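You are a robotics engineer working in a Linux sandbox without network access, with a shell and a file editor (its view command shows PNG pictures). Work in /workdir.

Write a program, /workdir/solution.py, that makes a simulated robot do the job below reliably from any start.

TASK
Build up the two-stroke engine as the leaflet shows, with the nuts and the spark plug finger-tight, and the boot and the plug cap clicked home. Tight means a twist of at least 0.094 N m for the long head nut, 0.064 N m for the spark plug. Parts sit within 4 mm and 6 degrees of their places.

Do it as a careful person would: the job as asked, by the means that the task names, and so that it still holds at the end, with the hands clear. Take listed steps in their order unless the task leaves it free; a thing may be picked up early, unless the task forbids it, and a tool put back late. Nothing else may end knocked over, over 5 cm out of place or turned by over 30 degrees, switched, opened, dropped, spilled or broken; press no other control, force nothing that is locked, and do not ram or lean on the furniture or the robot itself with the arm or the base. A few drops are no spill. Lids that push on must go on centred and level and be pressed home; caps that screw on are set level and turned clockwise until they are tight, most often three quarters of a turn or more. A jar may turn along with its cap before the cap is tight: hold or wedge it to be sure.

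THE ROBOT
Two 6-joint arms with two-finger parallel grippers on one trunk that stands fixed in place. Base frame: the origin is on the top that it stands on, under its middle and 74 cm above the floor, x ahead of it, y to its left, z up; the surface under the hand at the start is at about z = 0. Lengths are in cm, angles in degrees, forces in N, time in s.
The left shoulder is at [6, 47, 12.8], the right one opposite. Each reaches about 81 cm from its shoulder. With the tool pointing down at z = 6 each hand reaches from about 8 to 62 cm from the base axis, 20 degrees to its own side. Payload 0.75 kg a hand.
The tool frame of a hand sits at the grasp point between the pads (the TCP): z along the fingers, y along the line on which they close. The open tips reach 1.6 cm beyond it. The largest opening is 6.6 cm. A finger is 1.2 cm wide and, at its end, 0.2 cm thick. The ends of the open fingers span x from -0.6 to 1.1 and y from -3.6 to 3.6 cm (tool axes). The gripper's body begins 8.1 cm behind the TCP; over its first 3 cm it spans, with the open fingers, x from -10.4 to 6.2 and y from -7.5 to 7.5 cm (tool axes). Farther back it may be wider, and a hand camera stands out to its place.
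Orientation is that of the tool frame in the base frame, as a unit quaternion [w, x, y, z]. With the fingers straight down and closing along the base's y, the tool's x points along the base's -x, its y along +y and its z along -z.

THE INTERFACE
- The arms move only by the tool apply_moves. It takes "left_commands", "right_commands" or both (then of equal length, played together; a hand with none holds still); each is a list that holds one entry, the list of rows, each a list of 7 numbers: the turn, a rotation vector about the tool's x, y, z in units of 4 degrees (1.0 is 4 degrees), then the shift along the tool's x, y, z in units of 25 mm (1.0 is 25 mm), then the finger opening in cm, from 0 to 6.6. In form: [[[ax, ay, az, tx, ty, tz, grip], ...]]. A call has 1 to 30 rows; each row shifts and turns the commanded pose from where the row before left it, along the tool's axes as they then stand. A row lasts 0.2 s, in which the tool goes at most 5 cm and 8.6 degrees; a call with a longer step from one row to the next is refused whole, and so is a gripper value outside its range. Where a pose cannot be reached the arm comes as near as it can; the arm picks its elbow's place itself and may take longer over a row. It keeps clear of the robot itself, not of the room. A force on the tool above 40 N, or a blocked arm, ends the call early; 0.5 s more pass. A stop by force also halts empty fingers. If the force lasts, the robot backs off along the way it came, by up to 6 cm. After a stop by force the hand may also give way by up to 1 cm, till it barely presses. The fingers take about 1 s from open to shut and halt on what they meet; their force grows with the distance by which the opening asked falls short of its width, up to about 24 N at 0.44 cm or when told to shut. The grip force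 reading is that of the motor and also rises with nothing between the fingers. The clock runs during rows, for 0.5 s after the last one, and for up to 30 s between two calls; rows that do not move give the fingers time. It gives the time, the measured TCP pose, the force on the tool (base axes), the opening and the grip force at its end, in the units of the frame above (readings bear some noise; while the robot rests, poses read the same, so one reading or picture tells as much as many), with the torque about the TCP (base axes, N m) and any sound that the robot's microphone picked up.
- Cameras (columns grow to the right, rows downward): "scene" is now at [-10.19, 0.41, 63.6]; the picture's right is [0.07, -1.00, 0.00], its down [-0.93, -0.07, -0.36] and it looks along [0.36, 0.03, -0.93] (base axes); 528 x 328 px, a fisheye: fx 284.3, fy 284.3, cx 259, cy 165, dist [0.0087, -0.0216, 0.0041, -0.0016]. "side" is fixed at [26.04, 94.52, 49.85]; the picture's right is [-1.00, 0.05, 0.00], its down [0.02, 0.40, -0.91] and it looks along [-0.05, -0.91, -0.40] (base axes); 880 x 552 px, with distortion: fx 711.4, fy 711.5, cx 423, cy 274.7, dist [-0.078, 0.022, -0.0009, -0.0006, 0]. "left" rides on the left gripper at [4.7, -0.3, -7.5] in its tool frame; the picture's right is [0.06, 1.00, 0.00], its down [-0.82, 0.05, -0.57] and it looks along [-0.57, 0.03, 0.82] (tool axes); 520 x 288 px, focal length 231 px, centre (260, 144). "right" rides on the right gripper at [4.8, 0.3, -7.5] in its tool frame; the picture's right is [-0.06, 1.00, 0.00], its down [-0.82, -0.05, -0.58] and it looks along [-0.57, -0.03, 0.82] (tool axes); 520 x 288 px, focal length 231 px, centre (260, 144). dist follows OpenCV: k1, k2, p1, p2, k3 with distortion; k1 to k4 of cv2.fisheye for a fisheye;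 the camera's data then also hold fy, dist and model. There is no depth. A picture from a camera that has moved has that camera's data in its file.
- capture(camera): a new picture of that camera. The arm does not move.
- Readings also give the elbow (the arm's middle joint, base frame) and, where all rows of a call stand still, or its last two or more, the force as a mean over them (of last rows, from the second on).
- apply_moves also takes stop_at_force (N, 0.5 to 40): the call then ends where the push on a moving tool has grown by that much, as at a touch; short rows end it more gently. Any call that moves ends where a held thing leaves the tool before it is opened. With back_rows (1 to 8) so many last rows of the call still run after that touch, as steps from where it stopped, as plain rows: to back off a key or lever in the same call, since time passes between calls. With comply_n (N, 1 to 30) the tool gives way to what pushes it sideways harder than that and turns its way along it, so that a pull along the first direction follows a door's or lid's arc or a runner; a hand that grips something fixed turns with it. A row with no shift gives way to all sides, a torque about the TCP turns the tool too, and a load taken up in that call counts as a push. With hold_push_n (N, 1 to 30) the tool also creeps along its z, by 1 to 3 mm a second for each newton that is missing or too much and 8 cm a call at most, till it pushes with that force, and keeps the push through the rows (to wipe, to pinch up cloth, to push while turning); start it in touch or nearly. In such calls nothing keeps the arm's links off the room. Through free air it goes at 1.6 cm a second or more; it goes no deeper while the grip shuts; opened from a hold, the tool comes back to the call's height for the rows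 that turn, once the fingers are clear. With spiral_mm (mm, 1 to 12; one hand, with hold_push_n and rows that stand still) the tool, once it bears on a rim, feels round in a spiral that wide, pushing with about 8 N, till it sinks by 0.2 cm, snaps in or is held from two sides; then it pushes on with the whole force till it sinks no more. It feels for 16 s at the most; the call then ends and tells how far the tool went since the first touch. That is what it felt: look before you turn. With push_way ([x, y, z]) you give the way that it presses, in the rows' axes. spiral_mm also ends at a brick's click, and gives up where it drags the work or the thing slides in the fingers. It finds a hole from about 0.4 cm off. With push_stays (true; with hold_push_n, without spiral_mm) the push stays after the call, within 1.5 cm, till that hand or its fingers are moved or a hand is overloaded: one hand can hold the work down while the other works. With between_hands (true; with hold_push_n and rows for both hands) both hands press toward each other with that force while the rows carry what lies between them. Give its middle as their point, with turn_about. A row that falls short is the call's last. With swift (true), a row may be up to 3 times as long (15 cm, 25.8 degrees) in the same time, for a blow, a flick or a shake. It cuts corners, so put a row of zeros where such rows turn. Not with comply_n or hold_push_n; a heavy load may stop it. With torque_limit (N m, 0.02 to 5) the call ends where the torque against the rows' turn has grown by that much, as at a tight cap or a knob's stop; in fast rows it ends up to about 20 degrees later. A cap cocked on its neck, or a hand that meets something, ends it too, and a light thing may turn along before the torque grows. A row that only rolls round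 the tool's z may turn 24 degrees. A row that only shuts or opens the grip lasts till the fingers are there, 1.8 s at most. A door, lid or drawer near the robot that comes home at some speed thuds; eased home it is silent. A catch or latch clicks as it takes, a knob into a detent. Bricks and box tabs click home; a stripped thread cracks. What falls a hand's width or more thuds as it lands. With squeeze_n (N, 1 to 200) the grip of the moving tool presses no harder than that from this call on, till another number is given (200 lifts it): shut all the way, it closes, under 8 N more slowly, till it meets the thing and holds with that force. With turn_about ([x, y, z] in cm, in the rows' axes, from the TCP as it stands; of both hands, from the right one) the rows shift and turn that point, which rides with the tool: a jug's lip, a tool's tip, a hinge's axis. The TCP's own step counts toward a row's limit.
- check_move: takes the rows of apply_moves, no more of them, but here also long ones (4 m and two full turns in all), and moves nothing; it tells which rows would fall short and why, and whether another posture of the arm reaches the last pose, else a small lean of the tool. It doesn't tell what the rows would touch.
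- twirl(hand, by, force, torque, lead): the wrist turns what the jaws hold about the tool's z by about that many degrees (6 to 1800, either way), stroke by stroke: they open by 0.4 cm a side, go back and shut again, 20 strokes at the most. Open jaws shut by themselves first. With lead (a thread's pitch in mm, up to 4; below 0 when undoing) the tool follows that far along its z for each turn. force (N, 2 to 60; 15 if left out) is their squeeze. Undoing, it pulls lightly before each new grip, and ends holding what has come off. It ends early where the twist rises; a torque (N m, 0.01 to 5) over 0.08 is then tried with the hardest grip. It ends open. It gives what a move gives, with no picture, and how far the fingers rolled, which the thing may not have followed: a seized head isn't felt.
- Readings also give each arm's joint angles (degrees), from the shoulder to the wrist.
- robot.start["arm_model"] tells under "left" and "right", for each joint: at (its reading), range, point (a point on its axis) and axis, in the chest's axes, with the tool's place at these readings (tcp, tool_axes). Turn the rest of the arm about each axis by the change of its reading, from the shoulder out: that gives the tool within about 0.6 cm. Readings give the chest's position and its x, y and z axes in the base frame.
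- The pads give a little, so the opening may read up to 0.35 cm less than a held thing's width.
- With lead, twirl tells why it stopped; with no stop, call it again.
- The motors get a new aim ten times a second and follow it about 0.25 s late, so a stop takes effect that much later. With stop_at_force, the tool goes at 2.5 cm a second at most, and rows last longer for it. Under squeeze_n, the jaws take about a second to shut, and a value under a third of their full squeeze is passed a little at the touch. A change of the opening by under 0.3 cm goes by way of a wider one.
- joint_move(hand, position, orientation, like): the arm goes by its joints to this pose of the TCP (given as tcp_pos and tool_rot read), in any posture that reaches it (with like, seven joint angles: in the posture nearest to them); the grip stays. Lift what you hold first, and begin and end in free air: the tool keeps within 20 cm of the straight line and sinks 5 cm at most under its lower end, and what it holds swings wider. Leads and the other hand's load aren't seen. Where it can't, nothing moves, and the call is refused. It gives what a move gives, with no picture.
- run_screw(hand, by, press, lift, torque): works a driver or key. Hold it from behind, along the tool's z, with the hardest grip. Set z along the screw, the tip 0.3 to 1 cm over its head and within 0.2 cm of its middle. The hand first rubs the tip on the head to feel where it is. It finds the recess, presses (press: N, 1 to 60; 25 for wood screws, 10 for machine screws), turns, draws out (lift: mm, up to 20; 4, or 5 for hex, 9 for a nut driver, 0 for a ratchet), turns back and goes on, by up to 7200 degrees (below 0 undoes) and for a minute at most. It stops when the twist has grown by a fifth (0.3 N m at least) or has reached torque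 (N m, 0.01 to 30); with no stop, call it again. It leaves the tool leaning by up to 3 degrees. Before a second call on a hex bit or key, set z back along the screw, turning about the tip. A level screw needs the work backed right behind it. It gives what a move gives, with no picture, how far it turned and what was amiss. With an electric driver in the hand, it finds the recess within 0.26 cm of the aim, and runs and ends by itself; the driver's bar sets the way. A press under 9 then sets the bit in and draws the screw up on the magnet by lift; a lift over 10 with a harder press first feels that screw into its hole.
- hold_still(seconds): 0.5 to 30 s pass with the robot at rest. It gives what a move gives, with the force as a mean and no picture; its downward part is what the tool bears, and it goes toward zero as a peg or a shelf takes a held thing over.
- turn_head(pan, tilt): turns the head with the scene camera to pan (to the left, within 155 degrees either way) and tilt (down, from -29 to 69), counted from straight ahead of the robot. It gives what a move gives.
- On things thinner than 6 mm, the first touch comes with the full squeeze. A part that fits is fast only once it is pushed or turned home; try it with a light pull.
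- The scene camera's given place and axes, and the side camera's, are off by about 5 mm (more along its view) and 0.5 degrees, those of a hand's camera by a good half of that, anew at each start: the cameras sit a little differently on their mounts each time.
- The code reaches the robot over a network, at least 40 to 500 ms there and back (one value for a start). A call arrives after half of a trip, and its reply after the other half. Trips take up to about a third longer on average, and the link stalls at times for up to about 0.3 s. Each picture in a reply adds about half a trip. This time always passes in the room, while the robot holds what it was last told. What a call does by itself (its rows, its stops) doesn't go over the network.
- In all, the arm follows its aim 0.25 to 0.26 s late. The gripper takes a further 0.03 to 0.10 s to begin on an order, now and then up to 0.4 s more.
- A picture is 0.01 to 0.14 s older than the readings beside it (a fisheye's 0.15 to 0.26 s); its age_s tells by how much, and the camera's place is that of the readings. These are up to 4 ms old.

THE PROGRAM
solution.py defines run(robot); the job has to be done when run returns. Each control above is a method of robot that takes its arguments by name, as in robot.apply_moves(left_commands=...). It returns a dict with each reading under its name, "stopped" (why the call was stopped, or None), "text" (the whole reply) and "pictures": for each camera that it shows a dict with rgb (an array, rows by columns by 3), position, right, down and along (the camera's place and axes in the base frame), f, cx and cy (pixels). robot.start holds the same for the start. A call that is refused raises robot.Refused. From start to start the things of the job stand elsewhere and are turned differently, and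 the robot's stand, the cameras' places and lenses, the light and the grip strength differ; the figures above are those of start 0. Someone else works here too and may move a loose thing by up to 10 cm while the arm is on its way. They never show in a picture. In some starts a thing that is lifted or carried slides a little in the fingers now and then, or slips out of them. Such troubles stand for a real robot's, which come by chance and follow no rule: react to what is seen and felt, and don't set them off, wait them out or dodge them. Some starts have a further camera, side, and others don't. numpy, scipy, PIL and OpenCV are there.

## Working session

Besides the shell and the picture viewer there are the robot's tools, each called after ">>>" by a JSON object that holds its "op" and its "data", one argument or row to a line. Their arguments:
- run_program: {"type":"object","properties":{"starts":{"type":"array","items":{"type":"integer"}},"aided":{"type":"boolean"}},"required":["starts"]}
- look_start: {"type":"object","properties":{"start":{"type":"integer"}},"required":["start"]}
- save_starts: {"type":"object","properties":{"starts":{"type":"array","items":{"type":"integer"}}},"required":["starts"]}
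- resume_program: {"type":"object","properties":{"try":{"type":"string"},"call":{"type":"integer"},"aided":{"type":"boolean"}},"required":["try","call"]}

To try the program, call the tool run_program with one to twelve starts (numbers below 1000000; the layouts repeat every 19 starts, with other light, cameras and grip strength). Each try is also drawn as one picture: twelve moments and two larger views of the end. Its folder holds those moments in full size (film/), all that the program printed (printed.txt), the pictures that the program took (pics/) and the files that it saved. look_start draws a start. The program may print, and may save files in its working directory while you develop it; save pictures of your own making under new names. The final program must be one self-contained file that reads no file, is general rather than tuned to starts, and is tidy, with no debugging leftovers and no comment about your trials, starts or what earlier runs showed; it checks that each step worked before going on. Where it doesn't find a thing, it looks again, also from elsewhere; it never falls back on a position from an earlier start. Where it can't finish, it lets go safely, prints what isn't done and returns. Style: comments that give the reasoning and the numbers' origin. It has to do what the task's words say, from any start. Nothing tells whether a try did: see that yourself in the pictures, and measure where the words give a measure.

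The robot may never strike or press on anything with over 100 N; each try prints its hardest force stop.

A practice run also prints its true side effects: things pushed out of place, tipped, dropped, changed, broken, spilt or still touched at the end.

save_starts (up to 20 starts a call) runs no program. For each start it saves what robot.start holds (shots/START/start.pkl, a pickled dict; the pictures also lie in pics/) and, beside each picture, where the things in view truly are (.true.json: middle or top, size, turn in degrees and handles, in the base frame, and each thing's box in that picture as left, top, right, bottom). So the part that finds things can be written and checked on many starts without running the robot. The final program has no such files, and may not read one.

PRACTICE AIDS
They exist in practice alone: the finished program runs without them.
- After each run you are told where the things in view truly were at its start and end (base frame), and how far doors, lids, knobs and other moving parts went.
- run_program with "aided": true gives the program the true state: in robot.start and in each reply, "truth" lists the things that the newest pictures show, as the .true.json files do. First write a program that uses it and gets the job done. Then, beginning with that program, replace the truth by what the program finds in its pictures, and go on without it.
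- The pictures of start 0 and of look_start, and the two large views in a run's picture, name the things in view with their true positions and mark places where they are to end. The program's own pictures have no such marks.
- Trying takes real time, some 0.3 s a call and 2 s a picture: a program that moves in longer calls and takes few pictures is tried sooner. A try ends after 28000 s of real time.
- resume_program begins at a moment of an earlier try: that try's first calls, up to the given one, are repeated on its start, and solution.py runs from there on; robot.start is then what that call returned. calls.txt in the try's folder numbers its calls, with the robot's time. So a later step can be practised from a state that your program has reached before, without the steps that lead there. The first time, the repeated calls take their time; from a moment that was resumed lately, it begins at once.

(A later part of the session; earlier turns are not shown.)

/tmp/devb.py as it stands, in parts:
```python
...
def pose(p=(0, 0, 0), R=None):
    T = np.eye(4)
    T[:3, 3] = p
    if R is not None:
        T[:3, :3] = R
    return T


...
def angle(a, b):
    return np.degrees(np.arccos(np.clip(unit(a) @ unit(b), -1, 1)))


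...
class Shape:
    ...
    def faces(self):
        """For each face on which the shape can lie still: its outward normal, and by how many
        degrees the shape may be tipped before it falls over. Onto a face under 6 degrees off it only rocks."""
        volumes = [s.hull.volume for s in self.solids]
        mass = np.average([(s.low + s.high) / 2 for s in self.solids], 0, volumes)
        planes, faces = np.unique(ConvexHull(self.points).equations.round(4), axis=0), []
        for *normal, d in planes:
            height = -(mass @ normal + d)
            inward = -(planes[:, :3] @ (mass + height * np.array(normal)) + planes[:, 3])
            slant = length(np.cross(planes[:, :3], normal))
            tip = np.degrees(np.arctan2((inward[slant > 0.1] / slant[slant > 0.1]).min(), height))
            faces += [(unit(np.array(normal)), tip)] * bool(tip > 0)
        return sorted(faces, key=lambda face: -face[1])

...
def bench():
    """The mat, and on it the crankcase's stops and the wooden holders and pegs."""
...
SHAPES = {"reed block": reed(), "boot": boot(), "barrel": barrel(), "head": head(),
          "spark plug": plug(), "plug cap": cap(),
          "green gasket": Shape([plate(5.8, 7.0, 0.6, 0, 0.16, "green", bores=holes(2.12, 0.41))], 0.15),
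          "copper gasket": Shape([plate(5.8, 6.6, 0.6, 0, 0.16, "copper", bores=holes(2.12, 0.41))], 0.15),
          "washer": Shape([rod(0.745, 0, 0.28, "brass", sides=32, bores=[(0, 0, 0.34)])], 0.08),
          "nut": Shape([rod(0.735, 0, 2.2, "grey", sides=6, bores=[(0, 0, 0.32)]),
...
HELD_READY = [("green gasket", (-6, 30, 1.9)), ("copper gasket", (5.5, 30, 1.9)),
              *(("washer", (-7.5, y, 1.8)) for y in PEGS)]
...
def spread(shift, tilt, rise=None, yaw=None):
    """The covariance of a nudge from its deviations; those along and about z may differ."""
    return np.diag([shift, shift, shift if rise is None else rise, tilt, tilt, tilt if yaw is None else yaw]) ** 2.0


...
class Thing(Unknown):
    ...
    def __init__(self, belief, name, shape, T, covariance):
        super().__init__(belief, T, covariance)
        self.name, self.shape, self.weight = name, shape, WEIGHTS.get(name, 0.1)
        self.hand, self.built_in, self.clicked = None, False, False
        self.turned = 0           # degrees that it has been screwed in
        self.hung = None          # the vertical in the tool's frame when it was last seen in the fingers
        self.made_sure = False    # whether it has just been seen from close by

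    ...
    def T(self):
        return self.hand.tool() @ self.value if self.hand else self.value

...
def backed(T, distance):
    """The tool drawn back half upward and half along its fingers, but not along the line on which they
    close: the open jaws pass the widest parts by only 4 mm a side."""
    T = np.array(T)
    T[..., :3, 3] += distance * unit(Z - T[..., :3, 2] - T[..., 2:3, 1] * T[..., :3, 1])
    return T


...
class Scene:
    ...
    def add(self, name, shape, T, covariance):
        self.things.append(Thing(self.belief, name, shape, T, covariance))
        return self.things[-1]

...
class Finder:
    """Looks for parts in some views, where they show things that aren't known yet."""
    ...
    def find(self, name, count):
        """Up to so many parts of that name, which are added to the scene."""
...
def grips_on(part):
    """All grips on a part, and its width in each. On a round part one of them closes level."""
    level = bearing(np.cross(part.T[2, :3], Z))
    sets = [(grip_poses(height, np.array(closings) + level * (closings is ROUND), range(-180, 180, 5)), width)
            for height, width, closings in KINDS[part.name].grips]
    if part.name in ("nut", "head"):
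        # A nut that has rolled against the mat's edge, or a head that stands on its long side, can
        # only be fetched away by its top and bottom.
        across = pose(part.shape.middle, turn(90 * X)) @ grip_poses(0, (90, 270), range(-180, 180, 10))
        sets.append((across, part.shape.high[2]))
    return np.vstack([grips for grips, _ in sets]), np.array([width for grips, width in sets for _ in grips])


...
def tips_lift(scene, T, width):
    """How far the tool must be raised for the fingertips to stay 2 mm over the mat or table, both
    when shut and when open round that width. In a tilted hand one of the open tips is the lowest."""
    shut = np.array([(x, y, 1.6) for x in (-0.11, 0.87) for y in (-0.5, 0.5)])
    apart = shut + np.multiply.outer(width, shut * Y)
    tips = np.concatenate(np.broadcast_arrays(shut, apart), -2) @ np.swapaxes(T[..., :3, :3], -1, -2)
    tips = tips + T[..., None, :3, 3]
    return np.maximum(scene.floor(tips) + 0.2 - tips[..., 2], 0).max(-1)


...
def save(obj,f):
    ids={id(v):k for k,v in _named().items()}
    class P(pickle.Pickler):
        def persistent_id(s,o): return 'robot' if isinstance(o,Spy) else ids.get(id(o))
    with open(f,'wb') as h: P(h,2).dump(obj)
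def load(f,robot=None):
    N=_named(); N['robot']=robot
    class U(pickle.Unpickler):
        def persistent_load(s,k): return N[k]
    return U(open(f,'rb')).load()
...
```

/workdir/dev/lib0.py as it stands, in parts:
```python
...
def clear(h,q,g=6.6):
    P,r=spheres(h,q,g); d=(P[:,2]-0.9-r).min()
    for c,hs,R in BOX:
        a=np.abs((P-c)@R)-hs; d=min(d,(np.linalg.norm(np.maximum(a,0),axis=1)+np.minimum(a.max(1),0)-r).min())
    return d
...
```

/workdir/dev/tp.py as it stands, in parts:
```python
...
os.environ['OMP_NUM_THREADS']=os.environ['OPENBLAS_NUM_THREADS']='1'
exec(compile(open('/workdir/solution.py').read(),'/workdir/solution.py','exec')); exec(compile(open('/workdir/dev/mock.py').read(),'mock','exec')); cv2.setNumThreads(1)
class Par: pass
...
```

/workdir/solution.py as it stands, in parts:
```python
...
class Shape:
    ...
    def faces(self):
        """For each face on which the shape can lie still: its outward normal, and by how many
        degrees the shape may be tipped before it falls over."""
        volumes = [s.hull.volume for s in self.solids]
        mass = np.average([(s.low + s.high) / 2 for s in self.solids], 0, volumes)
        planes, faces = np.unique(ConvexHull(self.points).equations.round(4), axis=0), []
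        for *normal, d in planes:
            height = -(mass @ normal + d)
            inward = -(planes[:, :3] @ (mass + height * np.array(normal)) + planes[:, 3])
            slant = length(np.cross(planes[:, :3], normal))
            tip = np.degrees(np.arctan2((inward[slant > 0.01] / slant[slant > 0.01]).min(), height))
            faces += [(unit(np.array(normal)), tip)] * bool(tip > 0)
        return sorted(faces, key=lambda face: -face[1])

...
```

>>> {"op": "resume_program", "data": {
  "try": "022_start247",
  "call": 243,
  "aided": true
}}

```text
start 247: the program ran to its end; ended at 814 s after 111 calls; force stops 0; side effects: none; picture: runs/026_start247/film.png
truly, at the start (base frame, cm): green base gasket middle [13.5, 31.5, 2.0], turned -90.0 degrees; finned cylinder barrel middle [26.0, 19.7, 4.2], turned -90.0 degrees; copper head gasket middle [25.0, 31.5, 2.0], turned -90.0 degrees; cylinder head middle [33.9, -17.1, 2.2], turned 92.0 degrees; reed valve block middle [4.4, 19.1, 2.4], turned -33.0 degrees; long head nut middle [29.7, -5.3, 2.1], turned -34.0 degrees; long head nut middle [32.3, -33.6, 2.1], turned -29.0 degrees; long head nut middle [32.3, 1.4, 2.1], turned 21.0 degrees; long head nut middle [29.8, -45.1, 1.2], turned -26.0 degrees; spark plug middle [27.5, -22.0, 4.3], turned -5.0 degrees; red plug cap middle [24.9, -40.3, 2.7], turned -144.0 degrees; rubber inlet boot middle [36.4, 16.1, 1.6], turned 97.0 degrees; engine leaflet middle [48.9, -2.0, 13.3], turned -89.0 degrees; crankcase middle [19.5, 1.5, 11.5], turned -90.0 degrees; engine job board middle [20.5, 1.5, 1.8], turned -90.0 degrees
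truly, at the end (base frame, cm): finned cylinder barrel middle [19.6, 0.6, 14.7], turned -90.0 degrees; copper head gasket middle [19.5, 1.5, 18.1], turned -92.0 degrees; cylinder head middle [19.5, 1.6, 19.6], turned 90.0 degrees; reed valve block middle [19.5, 10.0, 8.7], turned -89.0 degrees; long head nut middle [29.7, -5.3, 2.1], turned -34.0 degrees; long head nut middle [32.3, -33.6, 2.1], turned -29.0 degrees; long head nut middle [32.3, 1.4, 2.1], turned 21.0 degrees; long head nut middle [29.8, -45.1, 1.2], turned -26.0 degrees; spark plug middle [27.5, -22.0, 4.3], turned -5.0 degrees; red plug cap middle [24.9, -40.3, 2.7], turned -144.0 degrees; rubber inlet boot middle [19.5, 10.0, 11.5], turned 44.0 degrees; door lever middle [51.5, 81.1, 28.1], turned to -0.0 degrees (shut 0.0, open 40.0)
truly, parts that move: door lever turns from 0 (shut) to 40 (open) degrees: -0 at the start, -0 to -0 on the way, -0 at the end; oil drum pump crank turns from 0 (shut) to 340 (open) degrees: 0 at the start, 0 to 0 on the way, 0 at the end
head built in
```

```bash
cd /workdir; cp dev/final_021.py solution.py; d=runs/$(ls -t runs | head -1); echo $d; grep -v "seed \(nut\|plug\|spark\)" $d/log.txt | cut -c1-200 | tail -70
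```

```text
runs/026_start247
[10 560s] overview {'crankcase': 0.41, 'bench': 0.66, 'barrel': 0.51, 'copper gasket': 0.58, 'green gasket': 0.28, 'reed block': 0.54, 'leaflet': 0.9}
[52 671s] seed head [ 35.56 -17.3 2.89] tilt 90 5 fill 0.79 score 0.34 False
[65 700s] seed head [ 35.58 -17.36 2.88] tilt 90 5 fill 0.90 score 0.42 True
[65 700s] checkpoint stock
[65 700s] stock bench [20.69 1.45 1.69] 0
[65 700s] stock crankcase [19.69 1.48 11.5 ] 0
[65 700s] stock reed block [19.73 9.93 8.62] 0
[65 700s] stock boot [19.7 9.85 11.52] 0
[65 700s] stock green gasket [19.74 1.44 11.41] 0
[65 700s] stock barrel [19.76 0.55 14.75] 0
[65 700s] stock copper gasket [19.68 1.47 18.11] 0
[65 700s] stock leaflet [48.44 -2.07 13.32] 0
[65 700s] stock green gasket [13.5 31.77 1.97] 0
[65 700s] stock copper gasket [24.9 31.66 1.98] 0
[65 700s] stock washer [ 12.2 -16.05 1.94] 0
[65 700s] stock washer [ 12.22 -21.08 1.95] 0
[65 700s] stock washer [ 12.26 -26.08 1.94] 0
[65 700s] stock washer [ 12.26 -31.12 1.96] 0
[65 700s] stock plug cap [ 25.18 -40.32 2.76] 1
[65 700s] stock nut [32.5 1.45 2. ] 0
[65 700s] stock nut [ 30.16 -45.11 1.1 ] 0
[65 700s] stock head [ 35.58 -17.36 2.88] 90
[65 700s] stock spark plug [ 27.77 -22.03 4.25] 0
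[65 700s] stock nut [29.96 -5.33 2.02] 0
[65 700s] stock nut [ 32.62 -33.65 1.97] 0
[65 700s] ===== head (0, 0) real 134 ('MB', 236, 236)
[65 700s] plan head right [ inf 21.57] lean 147 final False [5.2 5.2] (array([ 28. , -14.6 , 6.11]), 93)
[67 712s] make_out head 0.61 [ 35.57 -17.32 2.86] [([35.3, -17.3, 2.9], 94.0, 90)]
[69 716s]  jumped head 0.41 0.64 2 [ 0.46 -0.01 -0.08 -2.44 4.76 0.88]
[69 716s] make_out head 0.64 [ 35.1 -17.31 2.85] [([35.3, -17.3, 2.9], 94.0, 90)]
[73 724s] width 2.89 29.7 of 2.8 [-0.22 0.06 -0.14 -0.22 -0.39 0.28]
[75 727s] in hand 0.53 [ 35.3 -17.3 7.57] 89.7 [([35.0, -17.3, 7.9], 97.0, 89)] w 2.81
[75 727s] plan head right [ inf 21.37] lean -1 final False [0. 5.21] (array([ 34. , -38.6 , 5.21]), 93)
[77 735s] in hand 0.6 [ 34. -40.11 9.18] 92.9 [([34.0, -40.1, 9.2], 116.0, 93)] w 2.81
[83 747s] set down [ 33.96 -39.65 5.08] 90.9 [([33.8, -39.7, 5.2], 90.0, 90)]
[83 747s] plan head right [1.16] lean 35 final True [6.6 6.6] 
[83 747s] back out 4 [0.93]
[86 756s] make_out head 0.69 [ 33.96 -39.68 5.11] [([33.8, -39.7, 5.2], 90.0, 90)]
[88 759s] make_out head 0.71 [ 33.97 -39.68 5.12] [([33.8, -39.7, 5.2], 90.0, 90)]
[91 765s] width 5.76 29.9 of 5.75 [ 0.02 -0. -0.02 0.35 0.01 0.03]
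[93 768s] in hand 0.73 [ 33.89 -39.67 10.32] 90.5 [([33.6, -39.6, 10.4], 75.0, 90)] w 5.76
[93 768s] plan head right [0.72] lean 35 final True [0. 6.6] 
[96 783s] in hand 0.78 [19.68 1.61 24.79] 0.6 [([19.4, 1.7, 24.8], 90.0, 1)] w 5.76
[98 786s] in hand 0.78 [19.68 1.4 24.11] 0.2 [([19.4, 1.4, 24.1], 90.0, 0)] w 5.76
[101 791s] aim 0 [ 0.02 0. -0.07 -0.5 0.64 -0.07]
[102 793s] lower 3.35 0 [ 0.11 0. 3.56 -0.99 0.52 -0.12]
[103 794s] lower 3.35 2.0 [ 0.03 -0.12 3.41 -1.43 0.59 0.12]
[104 797s] lower 1.72 0 [ 0.02 0.07 1.75 -0.26 0.1 0.06]
[105 799s] lower 0.05 0 [ 0.04 0.08 0.16 0.05 -0.14 0.09]
[109 804s] make_out head 0.72 [19.68 1.53 19.62] [([19.5, 1.6, 19.6], 90.0, 0)]
[109 804s] seated [-0.02 0.11 0.06] 0.6 0.0 [([19.5, 1.6, 19.6], 90.0, 0)]
[109 804s] seated [-0.02 0.11 0.06] 0.6 0.0 [([19.5, 1.6, 19.6], 90.0, 0)]
[109 804s] seated [-0.02 0.11 0.06] 0.6 0.0 [([19.5, 1.6, 19.6], 90.0, 0)]
[109 804s] ok True
[109 804s] checkpoint 5
[109 804s] back out 1 [0.71]
```

```bash
cd /workdir; cat dev/tf.py | cut -c1-260; for d in runs/*; do n=$(ls $d/dbg 2>/dev/null | wc -l); [ $n -gt 0 ] && echo -n "$d:$n "; done; echo
cat src/[a-z]_*.py dev/harness.py > /tmp/devb.py
sed 's#/workdir/solution.py#/tmp/devb.py#g' dev/tp.py > /tmp/tp_new.py
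(timeout 200 python /tmp/tp_new.py 0,1,2,3,4,5,6,7,8,9 > /tmp/a.txt 2>&1 & timeout 200 python /tmp/tp_new.py 10,11,12,13,14,15,16,17,18 > /tmp/b.txt 2>&1; wait); cat /tmp/a.txt /tmp/b.txt | grep -v strokes | cut -c1-170; grep -c FAIL /tmp/a.txt /tmp/b.txt
```

```text
import os
os.environ['OMP_NUM_THREADS']=os.environ['OPENBLAS_NUM_THREADS']='1'
exec(open('dev/dv.py').read()); exec(open('dev/harness.py').read()); exec(open('dev/mock.py').read().replace("true_poses","true_poses")); cv2.setNumThreads(1)
if 'q' in sys.argv[2:]: say=lambda *a:None
for n in map(int,sys.argv[1].split(',')):
    S,views=load(f'runs/014_start{n}/ck_survey.pkl'); t0=time.time(); F=Finder(S,views); E=engine_of(truth_of(n%19)); tr=truth_of(n%19); out=[]
    KIT=[('green gasket',(-6,30,1.9)),('copper gasket',(5.5,30,1.9))]+[('washer',(-7.5,-17.5-5*i,1.8)) for i in range(4)]
    for k,p in KIT:
        t=S.add(k,SHAPES[k],S.bench.T@pose(p),spread(.1,1)); F.explain(t.shape,t.T)
    print('start',n,'prep',round(time.time()-t0,1),'bench err',S.bench.T[:3,3]-E[:3,3])
    for k,c in(('barrel',1),('head',1),('reed block',1),('plug cap',1),('boot',1),('spark plug',1),('nut',4)):
        t1=time.time(); got=F.find(k,c)
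        for t in got:
            m=place(E@inv(S.bench.T),t.middle); c_=min((x for x in tr if TRUE.get(x['name'])==k),key=lambda x:np.linalg.norm(x['centre']-m))
            d=np.linalg.norm(m-c_['centre']); tilt=angle(t.T[:3,2],Z); bad=d>.6 or abs(tilt-c_['tilt'])>7
            print(f"   {'BAD ' if bad else ''}{k} s={t.score:.2f} d={d:.2f} tilt {tilt:.0f}/{c_['tilt']:.0f} yaw {np.degrees(np.arctan2(t.T[1,0],t.T[0,0]))-90:.0f}/{c_['yaw']:.0f} at {m} {time.time()-t1:.1f}s") if bad or 'q' not in sys.argv[2:] else out.append
        if len(got)<c: print('   MISSING',k,c-len(got))
    print('  ',' '.join(out),'time',round(time.time()-t0,1),flush=True); save((S,views),f'/tmp/found{n}.pkl')
runs/006_start12:82 runs/006_start2:84 runs/006_start5:80 runs/008_start12:52 runs/008_start2:52 runs/008_start5:70 runs/008_start8:50 runs/009_start12:142 runs/009_start2:134 runs/009_start5:132 runs/009_start8:132 runs/010_start8:4 runs/011_start8:6 runs/013_start8:26 runs/014_start19:38 runs/014_start20:38 runs/014_start22:38 runs/014_start25:38 runs/014_start26:38 runs/014_start28:38 runs/014_start29:38 runs/014_start30:38 runs/014_start32:38 runs/014_start34:38 runs/014_start35:38 runs/014_start36:38 runs/015_start38:36 runs/015_start39:236 runs/015_start40:38 runs/015_start41:38 runs/015_start44:232 runs/015_start45:216 runs/015_start48:38 runs/015_start49:228 runs/015_start51:230 runs/015_start52:216 runs/015_start54:38 runs/015_start55:38 runs/016_start57:272 runs/016_start58:38 runs/016_start59:42 runs/016_start60:92 runs/016_start61:332 runs/016_start64:304 runs/016_start67:94 runs/016_start70:370 runs/016_start72:52 runs/016_start73:262 runs/016_start74:368 runs/016_start75:278 runs/017_start77:312 runs/017_start78:262 runs/017_start79:502 runs/017_start81:290 runs/017_start82:336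 runs/017_start84:398 runs/017_start85:268 runs/017_start86:272 runs/017_start87:288 runs/017_start89:280 runs/017_start91:288 runs/017_start92:302 runs/025_start247:1 runs/026_start247:72 runs/m_0:38 runs/m_1:294 runs/m_10:280 runs/m_12:312 runs/m_13:249 runs/m_3:266 runs/m_5:254 runs/m_7:280 
layout
   0
   15s
   head at [ 33.9 -17.1   2.3] tilt 17 right [16.341890475752066, 27.394655043925006] lean 25 final True 
layout
   1
   21s
   reed block at [27.   49.9   2.37] tilt 136 left [inf, 12.653046955784799] lean 110 final False (array([47.14, 47.98,  1.3 ]), 72)
   barrel at [44.7  17.    4.01] tilt 15 left [inf, 9.625788182046197] lean 5 final False (array([38. , 20.8,  0.9]), 0)
layout
   2
   20s
   nut at [10.1   1.3   2.04] tilt 0 left [14.083333333333332, 23.966908038165258] lean 15 final True 
layout
   3
   10s
layout
   4
   11s
   nut at [ 26.4  -29.5    2.04] tilt 0 right [9.624730280072379] lean -35 final True 
layout
   5
   14s
layout
   6
   12s
   nut at [ 44.   -39.8    1.14] tilt 0 right [11.234464393115468] lean -40 final True 
   nut at [ 48.1  -15.     2.04] tilt 0 right [10.037596530243201] lean -35 final True 
layout
   7
   18s
layout
   8
   12s
   nut at [ 43.1  -28.5    2.04] tilt 0 right [11.093629691002462] lean -40 final True 
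layout
   9
   12s
MB 161
layout
   10
   13s
   spark plug at [ 12.5  -13.5    0.78] tilt 96 right [28.155875991038414, 13.670851129869861] lean -65 final False (array([ 38. , -16. ,   0.9]), 0)
layout
   11
   11s
   nut at [ 50.4  -14.1    1.14] tilt 0 right [11.326434562382618] lean -40 final True 
   nut at [ 44.   -35.3    1.14] tilt 0 right [10.181245722191967] lean -35 final True 
layout
   12
   13s
layout
   13
   22s
   nut at [20.6  -9.1   0.74] tilt 90 right [15.216666666666667, 19.873185470223042] lean 85 final True 
   nut at [ 44.5  -22.     2.04] tilt 0 right [10.228814374671884] lean -35 final True 
   spark plug at [ 54.7  -22.8    0.85] tilt 95 right [41.732932334189385, 23.513931716604116] lean -100 final False (array([ 12.12, -20.76,   1.14]), 95)
layout
   14
   17s
   head at [ 46.1 -23.2   2.3] tilt 0 right [13.483020989653284, 14.738874104101527] lean -35 final True 
   nut at [ 27.8  -30.     2.04] tilt 0 right [11.307702573105455] lean -40 final True 
layout
   15
   11s
   nut at [ 43.1  -29.8    2.04] tilt 0 right [9.89866462728695] lean -35 final True 
layout
   16
   13s
   reed block at [42.4   3.8   2.12] tilt 72 left [11.822688718088557] lean 70 final True 
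layout
   17
   12s
layout
   18
   17s
MB 162
/tmp/a.txt:0
/tmp/b.txt:0
```

```bash
cd /workdir; ls runs/014_start*/ck_survey.pkl | wc -l
cat > dev/tf2.py <<'E'
# the finder's merits for each way that the head may lie, on stored surveys
import os,sys,glob
os.environ['OMP_NUM_THREADS']=os.environ['OPENBLAS_NUM_THREADS']='1'
exec(compile(open('/tmp/devb.py').read(),'devb','exec')); cv2.setNumThreads(1); say=lambda *a:None
_fit=Finder.fit; got=[]
def fit(self,shape,T,views):
    s,F=_fit(self,shape,T,views); got.append((round(angle(F[:3,2],Z)),round(s,2))); return s,F
Finder.fit=fit
for f in sorted(glob.glob('runs/014_start*/ck_survey.pkl')):
    S,views=load(f)
    for t in S.things: t.__dict__.setdefault('built_in',False); t.__dict__.setdefault('hand',None)
    for name,at in HELD_READY: S.add(name,SHAPES[name],S.bench.T@pose(at),spread(.1,1))
    F=Finder(S,views); F.find('barrel',1); got.clear(); t0=time.time(); h=F.find('head',1)
    print(f[9:16],[(t.middle,round(angle(t.T[:3,2],Z))) for t in h],got,f'{time.time()-t0:.1f}s',flush=True)
E
python - <<'E'
s=open('/tmp/devb.py').read()
s=s.replace(" - T[..., 2:3, 1] * T[..., :3, 1])",")").replace("np.multiply.outer(width, shut * Y)","0*np.multiply.outer(width, shut * Y)").replace("slant > 0.1]","slant > 0.01]").replace('in ("nut", "head")','=="nut"')
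open('/tmp/devo.py','w').write(s)
E
sed 's#/workdir/solution.py#/tmp/devo.py#g' dev/tp.py > /tmp/tp_old.py
(timeout 170 python dev/tf2.py > /tmp/f.txt 2>&1; timeout 130 python /tmp/tp_old.py 13,14,15,16,17,18 > /tmp/d.txt 2>&1) & timeout 230 python /tmp/tp_old.py 0,1,2,3,4,5,6,7,8,9,10,11,12 > /tmp/c.txt 2>&1; wait; cat /tmp/f.txt
n() { cat "$@" | grep -v "^ *[0-9]*s$\|^MB" | cut -c1-150; }; diff <(n /tmp/c.txt /tmp/d.txt) <(n /tmp/a.txt /tmp/b.txt)
```

```text
12
start19 [(array([ 34.16, -17.28,   2.25]), 16)] [(157, 0.26), (16, 0.45), (100, 0.11), (93, 0.08), (164, 0.09), (10, 0.3)] 1.3s
start20 [(array([ 41.64, -34.11,   2.28]), 1)] [(1, 0.4), (179, 0.29)] 0.9s
start22 [(array([ 45.25, -45.21,   1.66]), 7)] [(7, 0.23), (169, 0.18), (159, 0.11), (15, 0.06), (74, 0.11), (83, 0.01)] 1.1s
start25 [(array([ 18.98, -25.33,   1.91]), 7)] [(7, 0.43), (169, 0.25), (53, 0.22), (54, 0.09)] 1.2s
start26 [(array([ 23.62, -44.41,   1.36]), 0)] [(179, 0.28), (0, 0.52), (87, 0.02), (89, 0.07)] 1.0s
start28 [(array([ 18.67, -21.69,   1.86]), 5)] [(5, 0.48), (165, 0.16), (77, 0.14), (106, 0.16), (6, 0.38), (161, 0.05)] 0.9s
start29 [(array([ 42.04, -18.11,   2.3 ]), 2)] [(2, 0.42), (175, 0.26)] 0.7s
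start30 [(array([15.96, -4.47,  1.31]), 0)] [(153, 0.22), (0, 0.54), (179, 0.09)] 1.0s
start32 [(array([ 40.62, -40.66,   1.36]), 1)] [(179, 0.28), (1, 0.38), (91, 0.01), (90, 0.02), (94, 0.07), (92, 0.13)] 0.8s
start34 [(array([ 36.9 , -30.69,   2.26]), 1)] [(1, 0.37), (167, 0.26), (80, 0.15), (84, 0.06), (2, 0.26), (163, 0.1)] 1.0s
start35 [(array([  4.31, -15.52,   1.31]), 0)] [(0, 0.42), (179, 0.04), (90, 0.13), (90, 0.05), (179, 0.08), (2, 0.37)] 1.0s
start36 [(array([ 36.83, -43.17,   1.88]), 10)] [(10, 0.4), (171, 0.25), (5, 0.3), (89, 0.03), (90, 0.04), (160, 0.14)] 1.1s
3c3
<    head at [ 33.9 -17.1   2.3] tilt 17 right [16.311183745467748, 27.394655043925006] lean 25 final True 
---
>    head at [ 33.9 -17.1   2.3] tilt 17 right [16.341890475752066, 27.394655043925006] lean 25 final True 
9c9
<    barrel at [44.7  17.    4.01] tilt 15 left [inf, 10.425788182046198] lean 15 final False (array([38. , 20.8,  0.9]), 0)
---
>    barrel at [44.7  17.    4.01] tilt 15 left [inf, 9.625788182046197] lean 5 final False (array([38. , 20.8,  0.9]), 0)
51c51
<    spark plug at [ 12.5  -13.5    0.78] tilt 96 right [28.155875991038414, 13.67085112986986] lean -65 final False (array([ 38. , -16. ,   0.9]), 0)
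---
>    spark plug at [ 12.5  -13.5    0.78] tilt 96 right [28.155875991038414, 13.670851129869861] lean -65 final False (array([ 38. , -16. ,   0.9]), 0)
68c68
<    spark plug at [ 54.7  -22.8    0.85] tilt 95 right [41.732932334189385, 23.627529656203563] lean -95 final False (array([ 13.75, -25.33,   1.14]), 
---
>    spark plug at [ 54.7  -22.8    0.85] tilt 95 right [41.732932334189385, 23.513931716604116] lean -100 final False (array([ 12.12, -20.76,   1.14]),
```

```bash
cd /workdir; grep -n "hold_still" runs/022_start255/calls.txt | tr '\n' ';'; echo; python - <<'E'
from PIL import Image, ImageDraw
import glob,os
d='/workdir/runs/022_start255/'
calls=[l.split() for l in open(d+'calls.txt')]
pics=[f for f in sorted(glob.glob(d+'pics/*.png')) if not os.path.basename(f).startswith('000')]
caps=[int(c[0]) for c in calls if c[-1]=='capture']; print(len(caps),len(pics))
hs=[int(c[0]) for c in calls if c[-1]=='hold_still']
k=sum(c<hs[0] for c in caps)
im=Image.new('RGB',(1560,288*3))
for i,j in enumerate(range(k-2,k+7)):
    p=Image.open(pics[j]).convert('RGB'); ImageDraw.Draw(p).text((4,4),os.path.basename(pics[j])+' call %d'%caps[j],fill=(255,0,255)); im.paste(p,((i%3)*520,(i//3)*288))
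im.save('/tmp/z.png')
E
```

```text
550:550 1400.9 s hold_still;564:564 1436.0 s hold_still;
166 166
```

View /tmp/z.png

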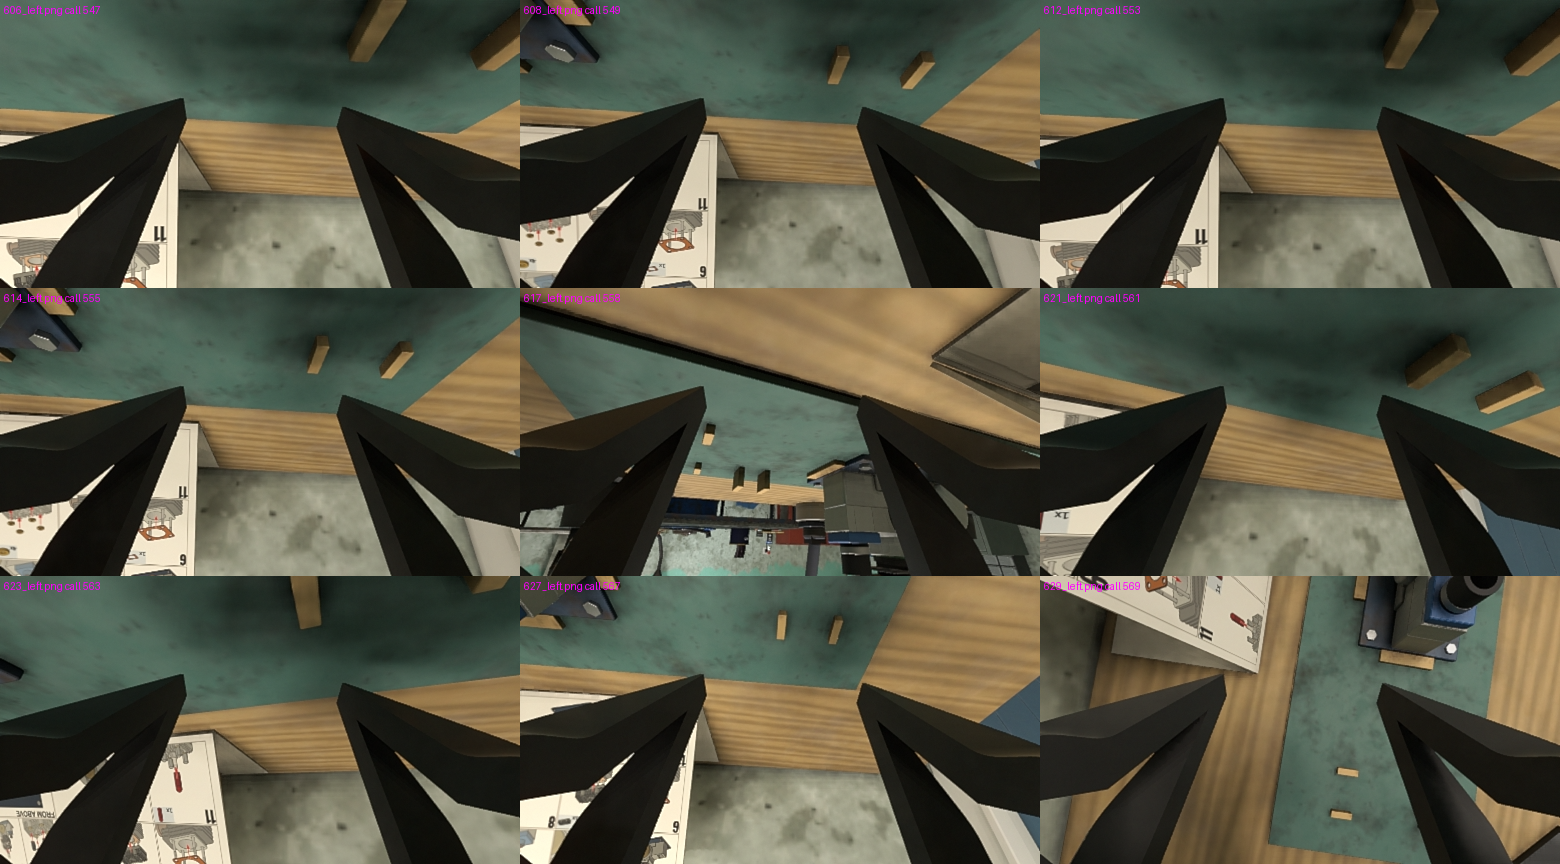

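```bash
cd /workdir; python dev/final.py && cp solution.py dev/final_022.py && md5sum solution.py && diff dev/final_021.py solution.py
```

```text
unused globals ['run']
long [] lines 2496
words []
8cbdb67cf384b6cb1d24a4ecb970bdae  solution.py
226c226
<         degrees the shape may be tipped before it falls over."""
---
>         degrees the shape may be tipped before it falls over. Onto a face under 6 degrees off it only rocks."""
234c234
<             tip = np.degrees(np.arctan2((inward[slant > 0.01] / slant[slant > 0.01]).min(), height))
---
>             tip = np.degrees(np.arctan2((inward[slant > 0.1] / slant[slant > 0.1]).min(), height))
828c828,829
<     """The tool drawn back half upward and half along its fingers."""
---
>     """The tool drawn back half upward and half along its fingers, but not along the line on which they
>     close: the open jaws pass the widest parts by only 4 mm a side."""
830c831
<     T[..., :3, 3] += distance * unit(Z - T[..., :3, 2])
---
>     T[..., :3, 3] += distance * unit(Z - T[..., :3, 2] - T[..., 2:3, 1] * T[..., :3, 1])
1811,1812c1812,1814
<     if part.name == "nut":
<         # One that has rolled against the mat's edge can only be fetched away by its two ends.
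---
>     if part.name in ("nut", "head"):
>         # A nut that has rolled against the mat's edge, or a head that stands on its long side, can
>         # only be fetched away by its top and bottom.
1823,1825c1825,1830
< def tips_lift(scene, T):
<     """How far the tool must be raised for the closed fingertips to stay 2 mm over the mat or table."""
<     tips = np.array([(x, y, 1.6) for x in (-0.11, 0.87) for y in (-0.5, 0.5)]) @ np.swapaxes(T[..., :3, :3], -1, -2)
---
> def tips_lift(scene, T, width):
>     """How far the tool must be raised for the fingertips to stay 2 mm over the mat or table, both
>     when shut and when open round that width. In a tilted hand one of the open tips is the lowest."""
>     shut = np.array([(x, y, 1.6) for x in (-0.11, 0.87) for y in (-0.5, 0.5)])
>     apart = shut + np.multiply.outer(width, shut * Y)
>     tips = np.concatenate(np.broadcast_arrays(shut, apart), -2) @ np.swapaxes(T[..., :3, :3], -1, -2)
1858c1863
<             lift = tips_lift(scene, tools)
---
>             lift = tips_lift(scene, tools, self.widths)
1918c1923,1924
<     options = [(lying(scene, part.shape, turn(yaw * Z) @ R, at), 20 / tip)
---
>     # The head would fall hard, so it is stood on edge only if there is no other way.
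>     options = [(lying(scene, part.shape, turn(yaw * Z) @ R, at), 20 / tip + 12 * (part.name == "head" and tip < 45))
2028c2034
<     T, part.made_sure = raised(T, tips_lift(scene, T)), False
---
>     T, part.made_sure = raised(T, tips_lift(scene, T, move.width)), False
2073c2079
<         return raised(T, tips_lift(scene, T) + height)
---
>         return raised(T, tips_lift(scene, T, move.width) + height)
```

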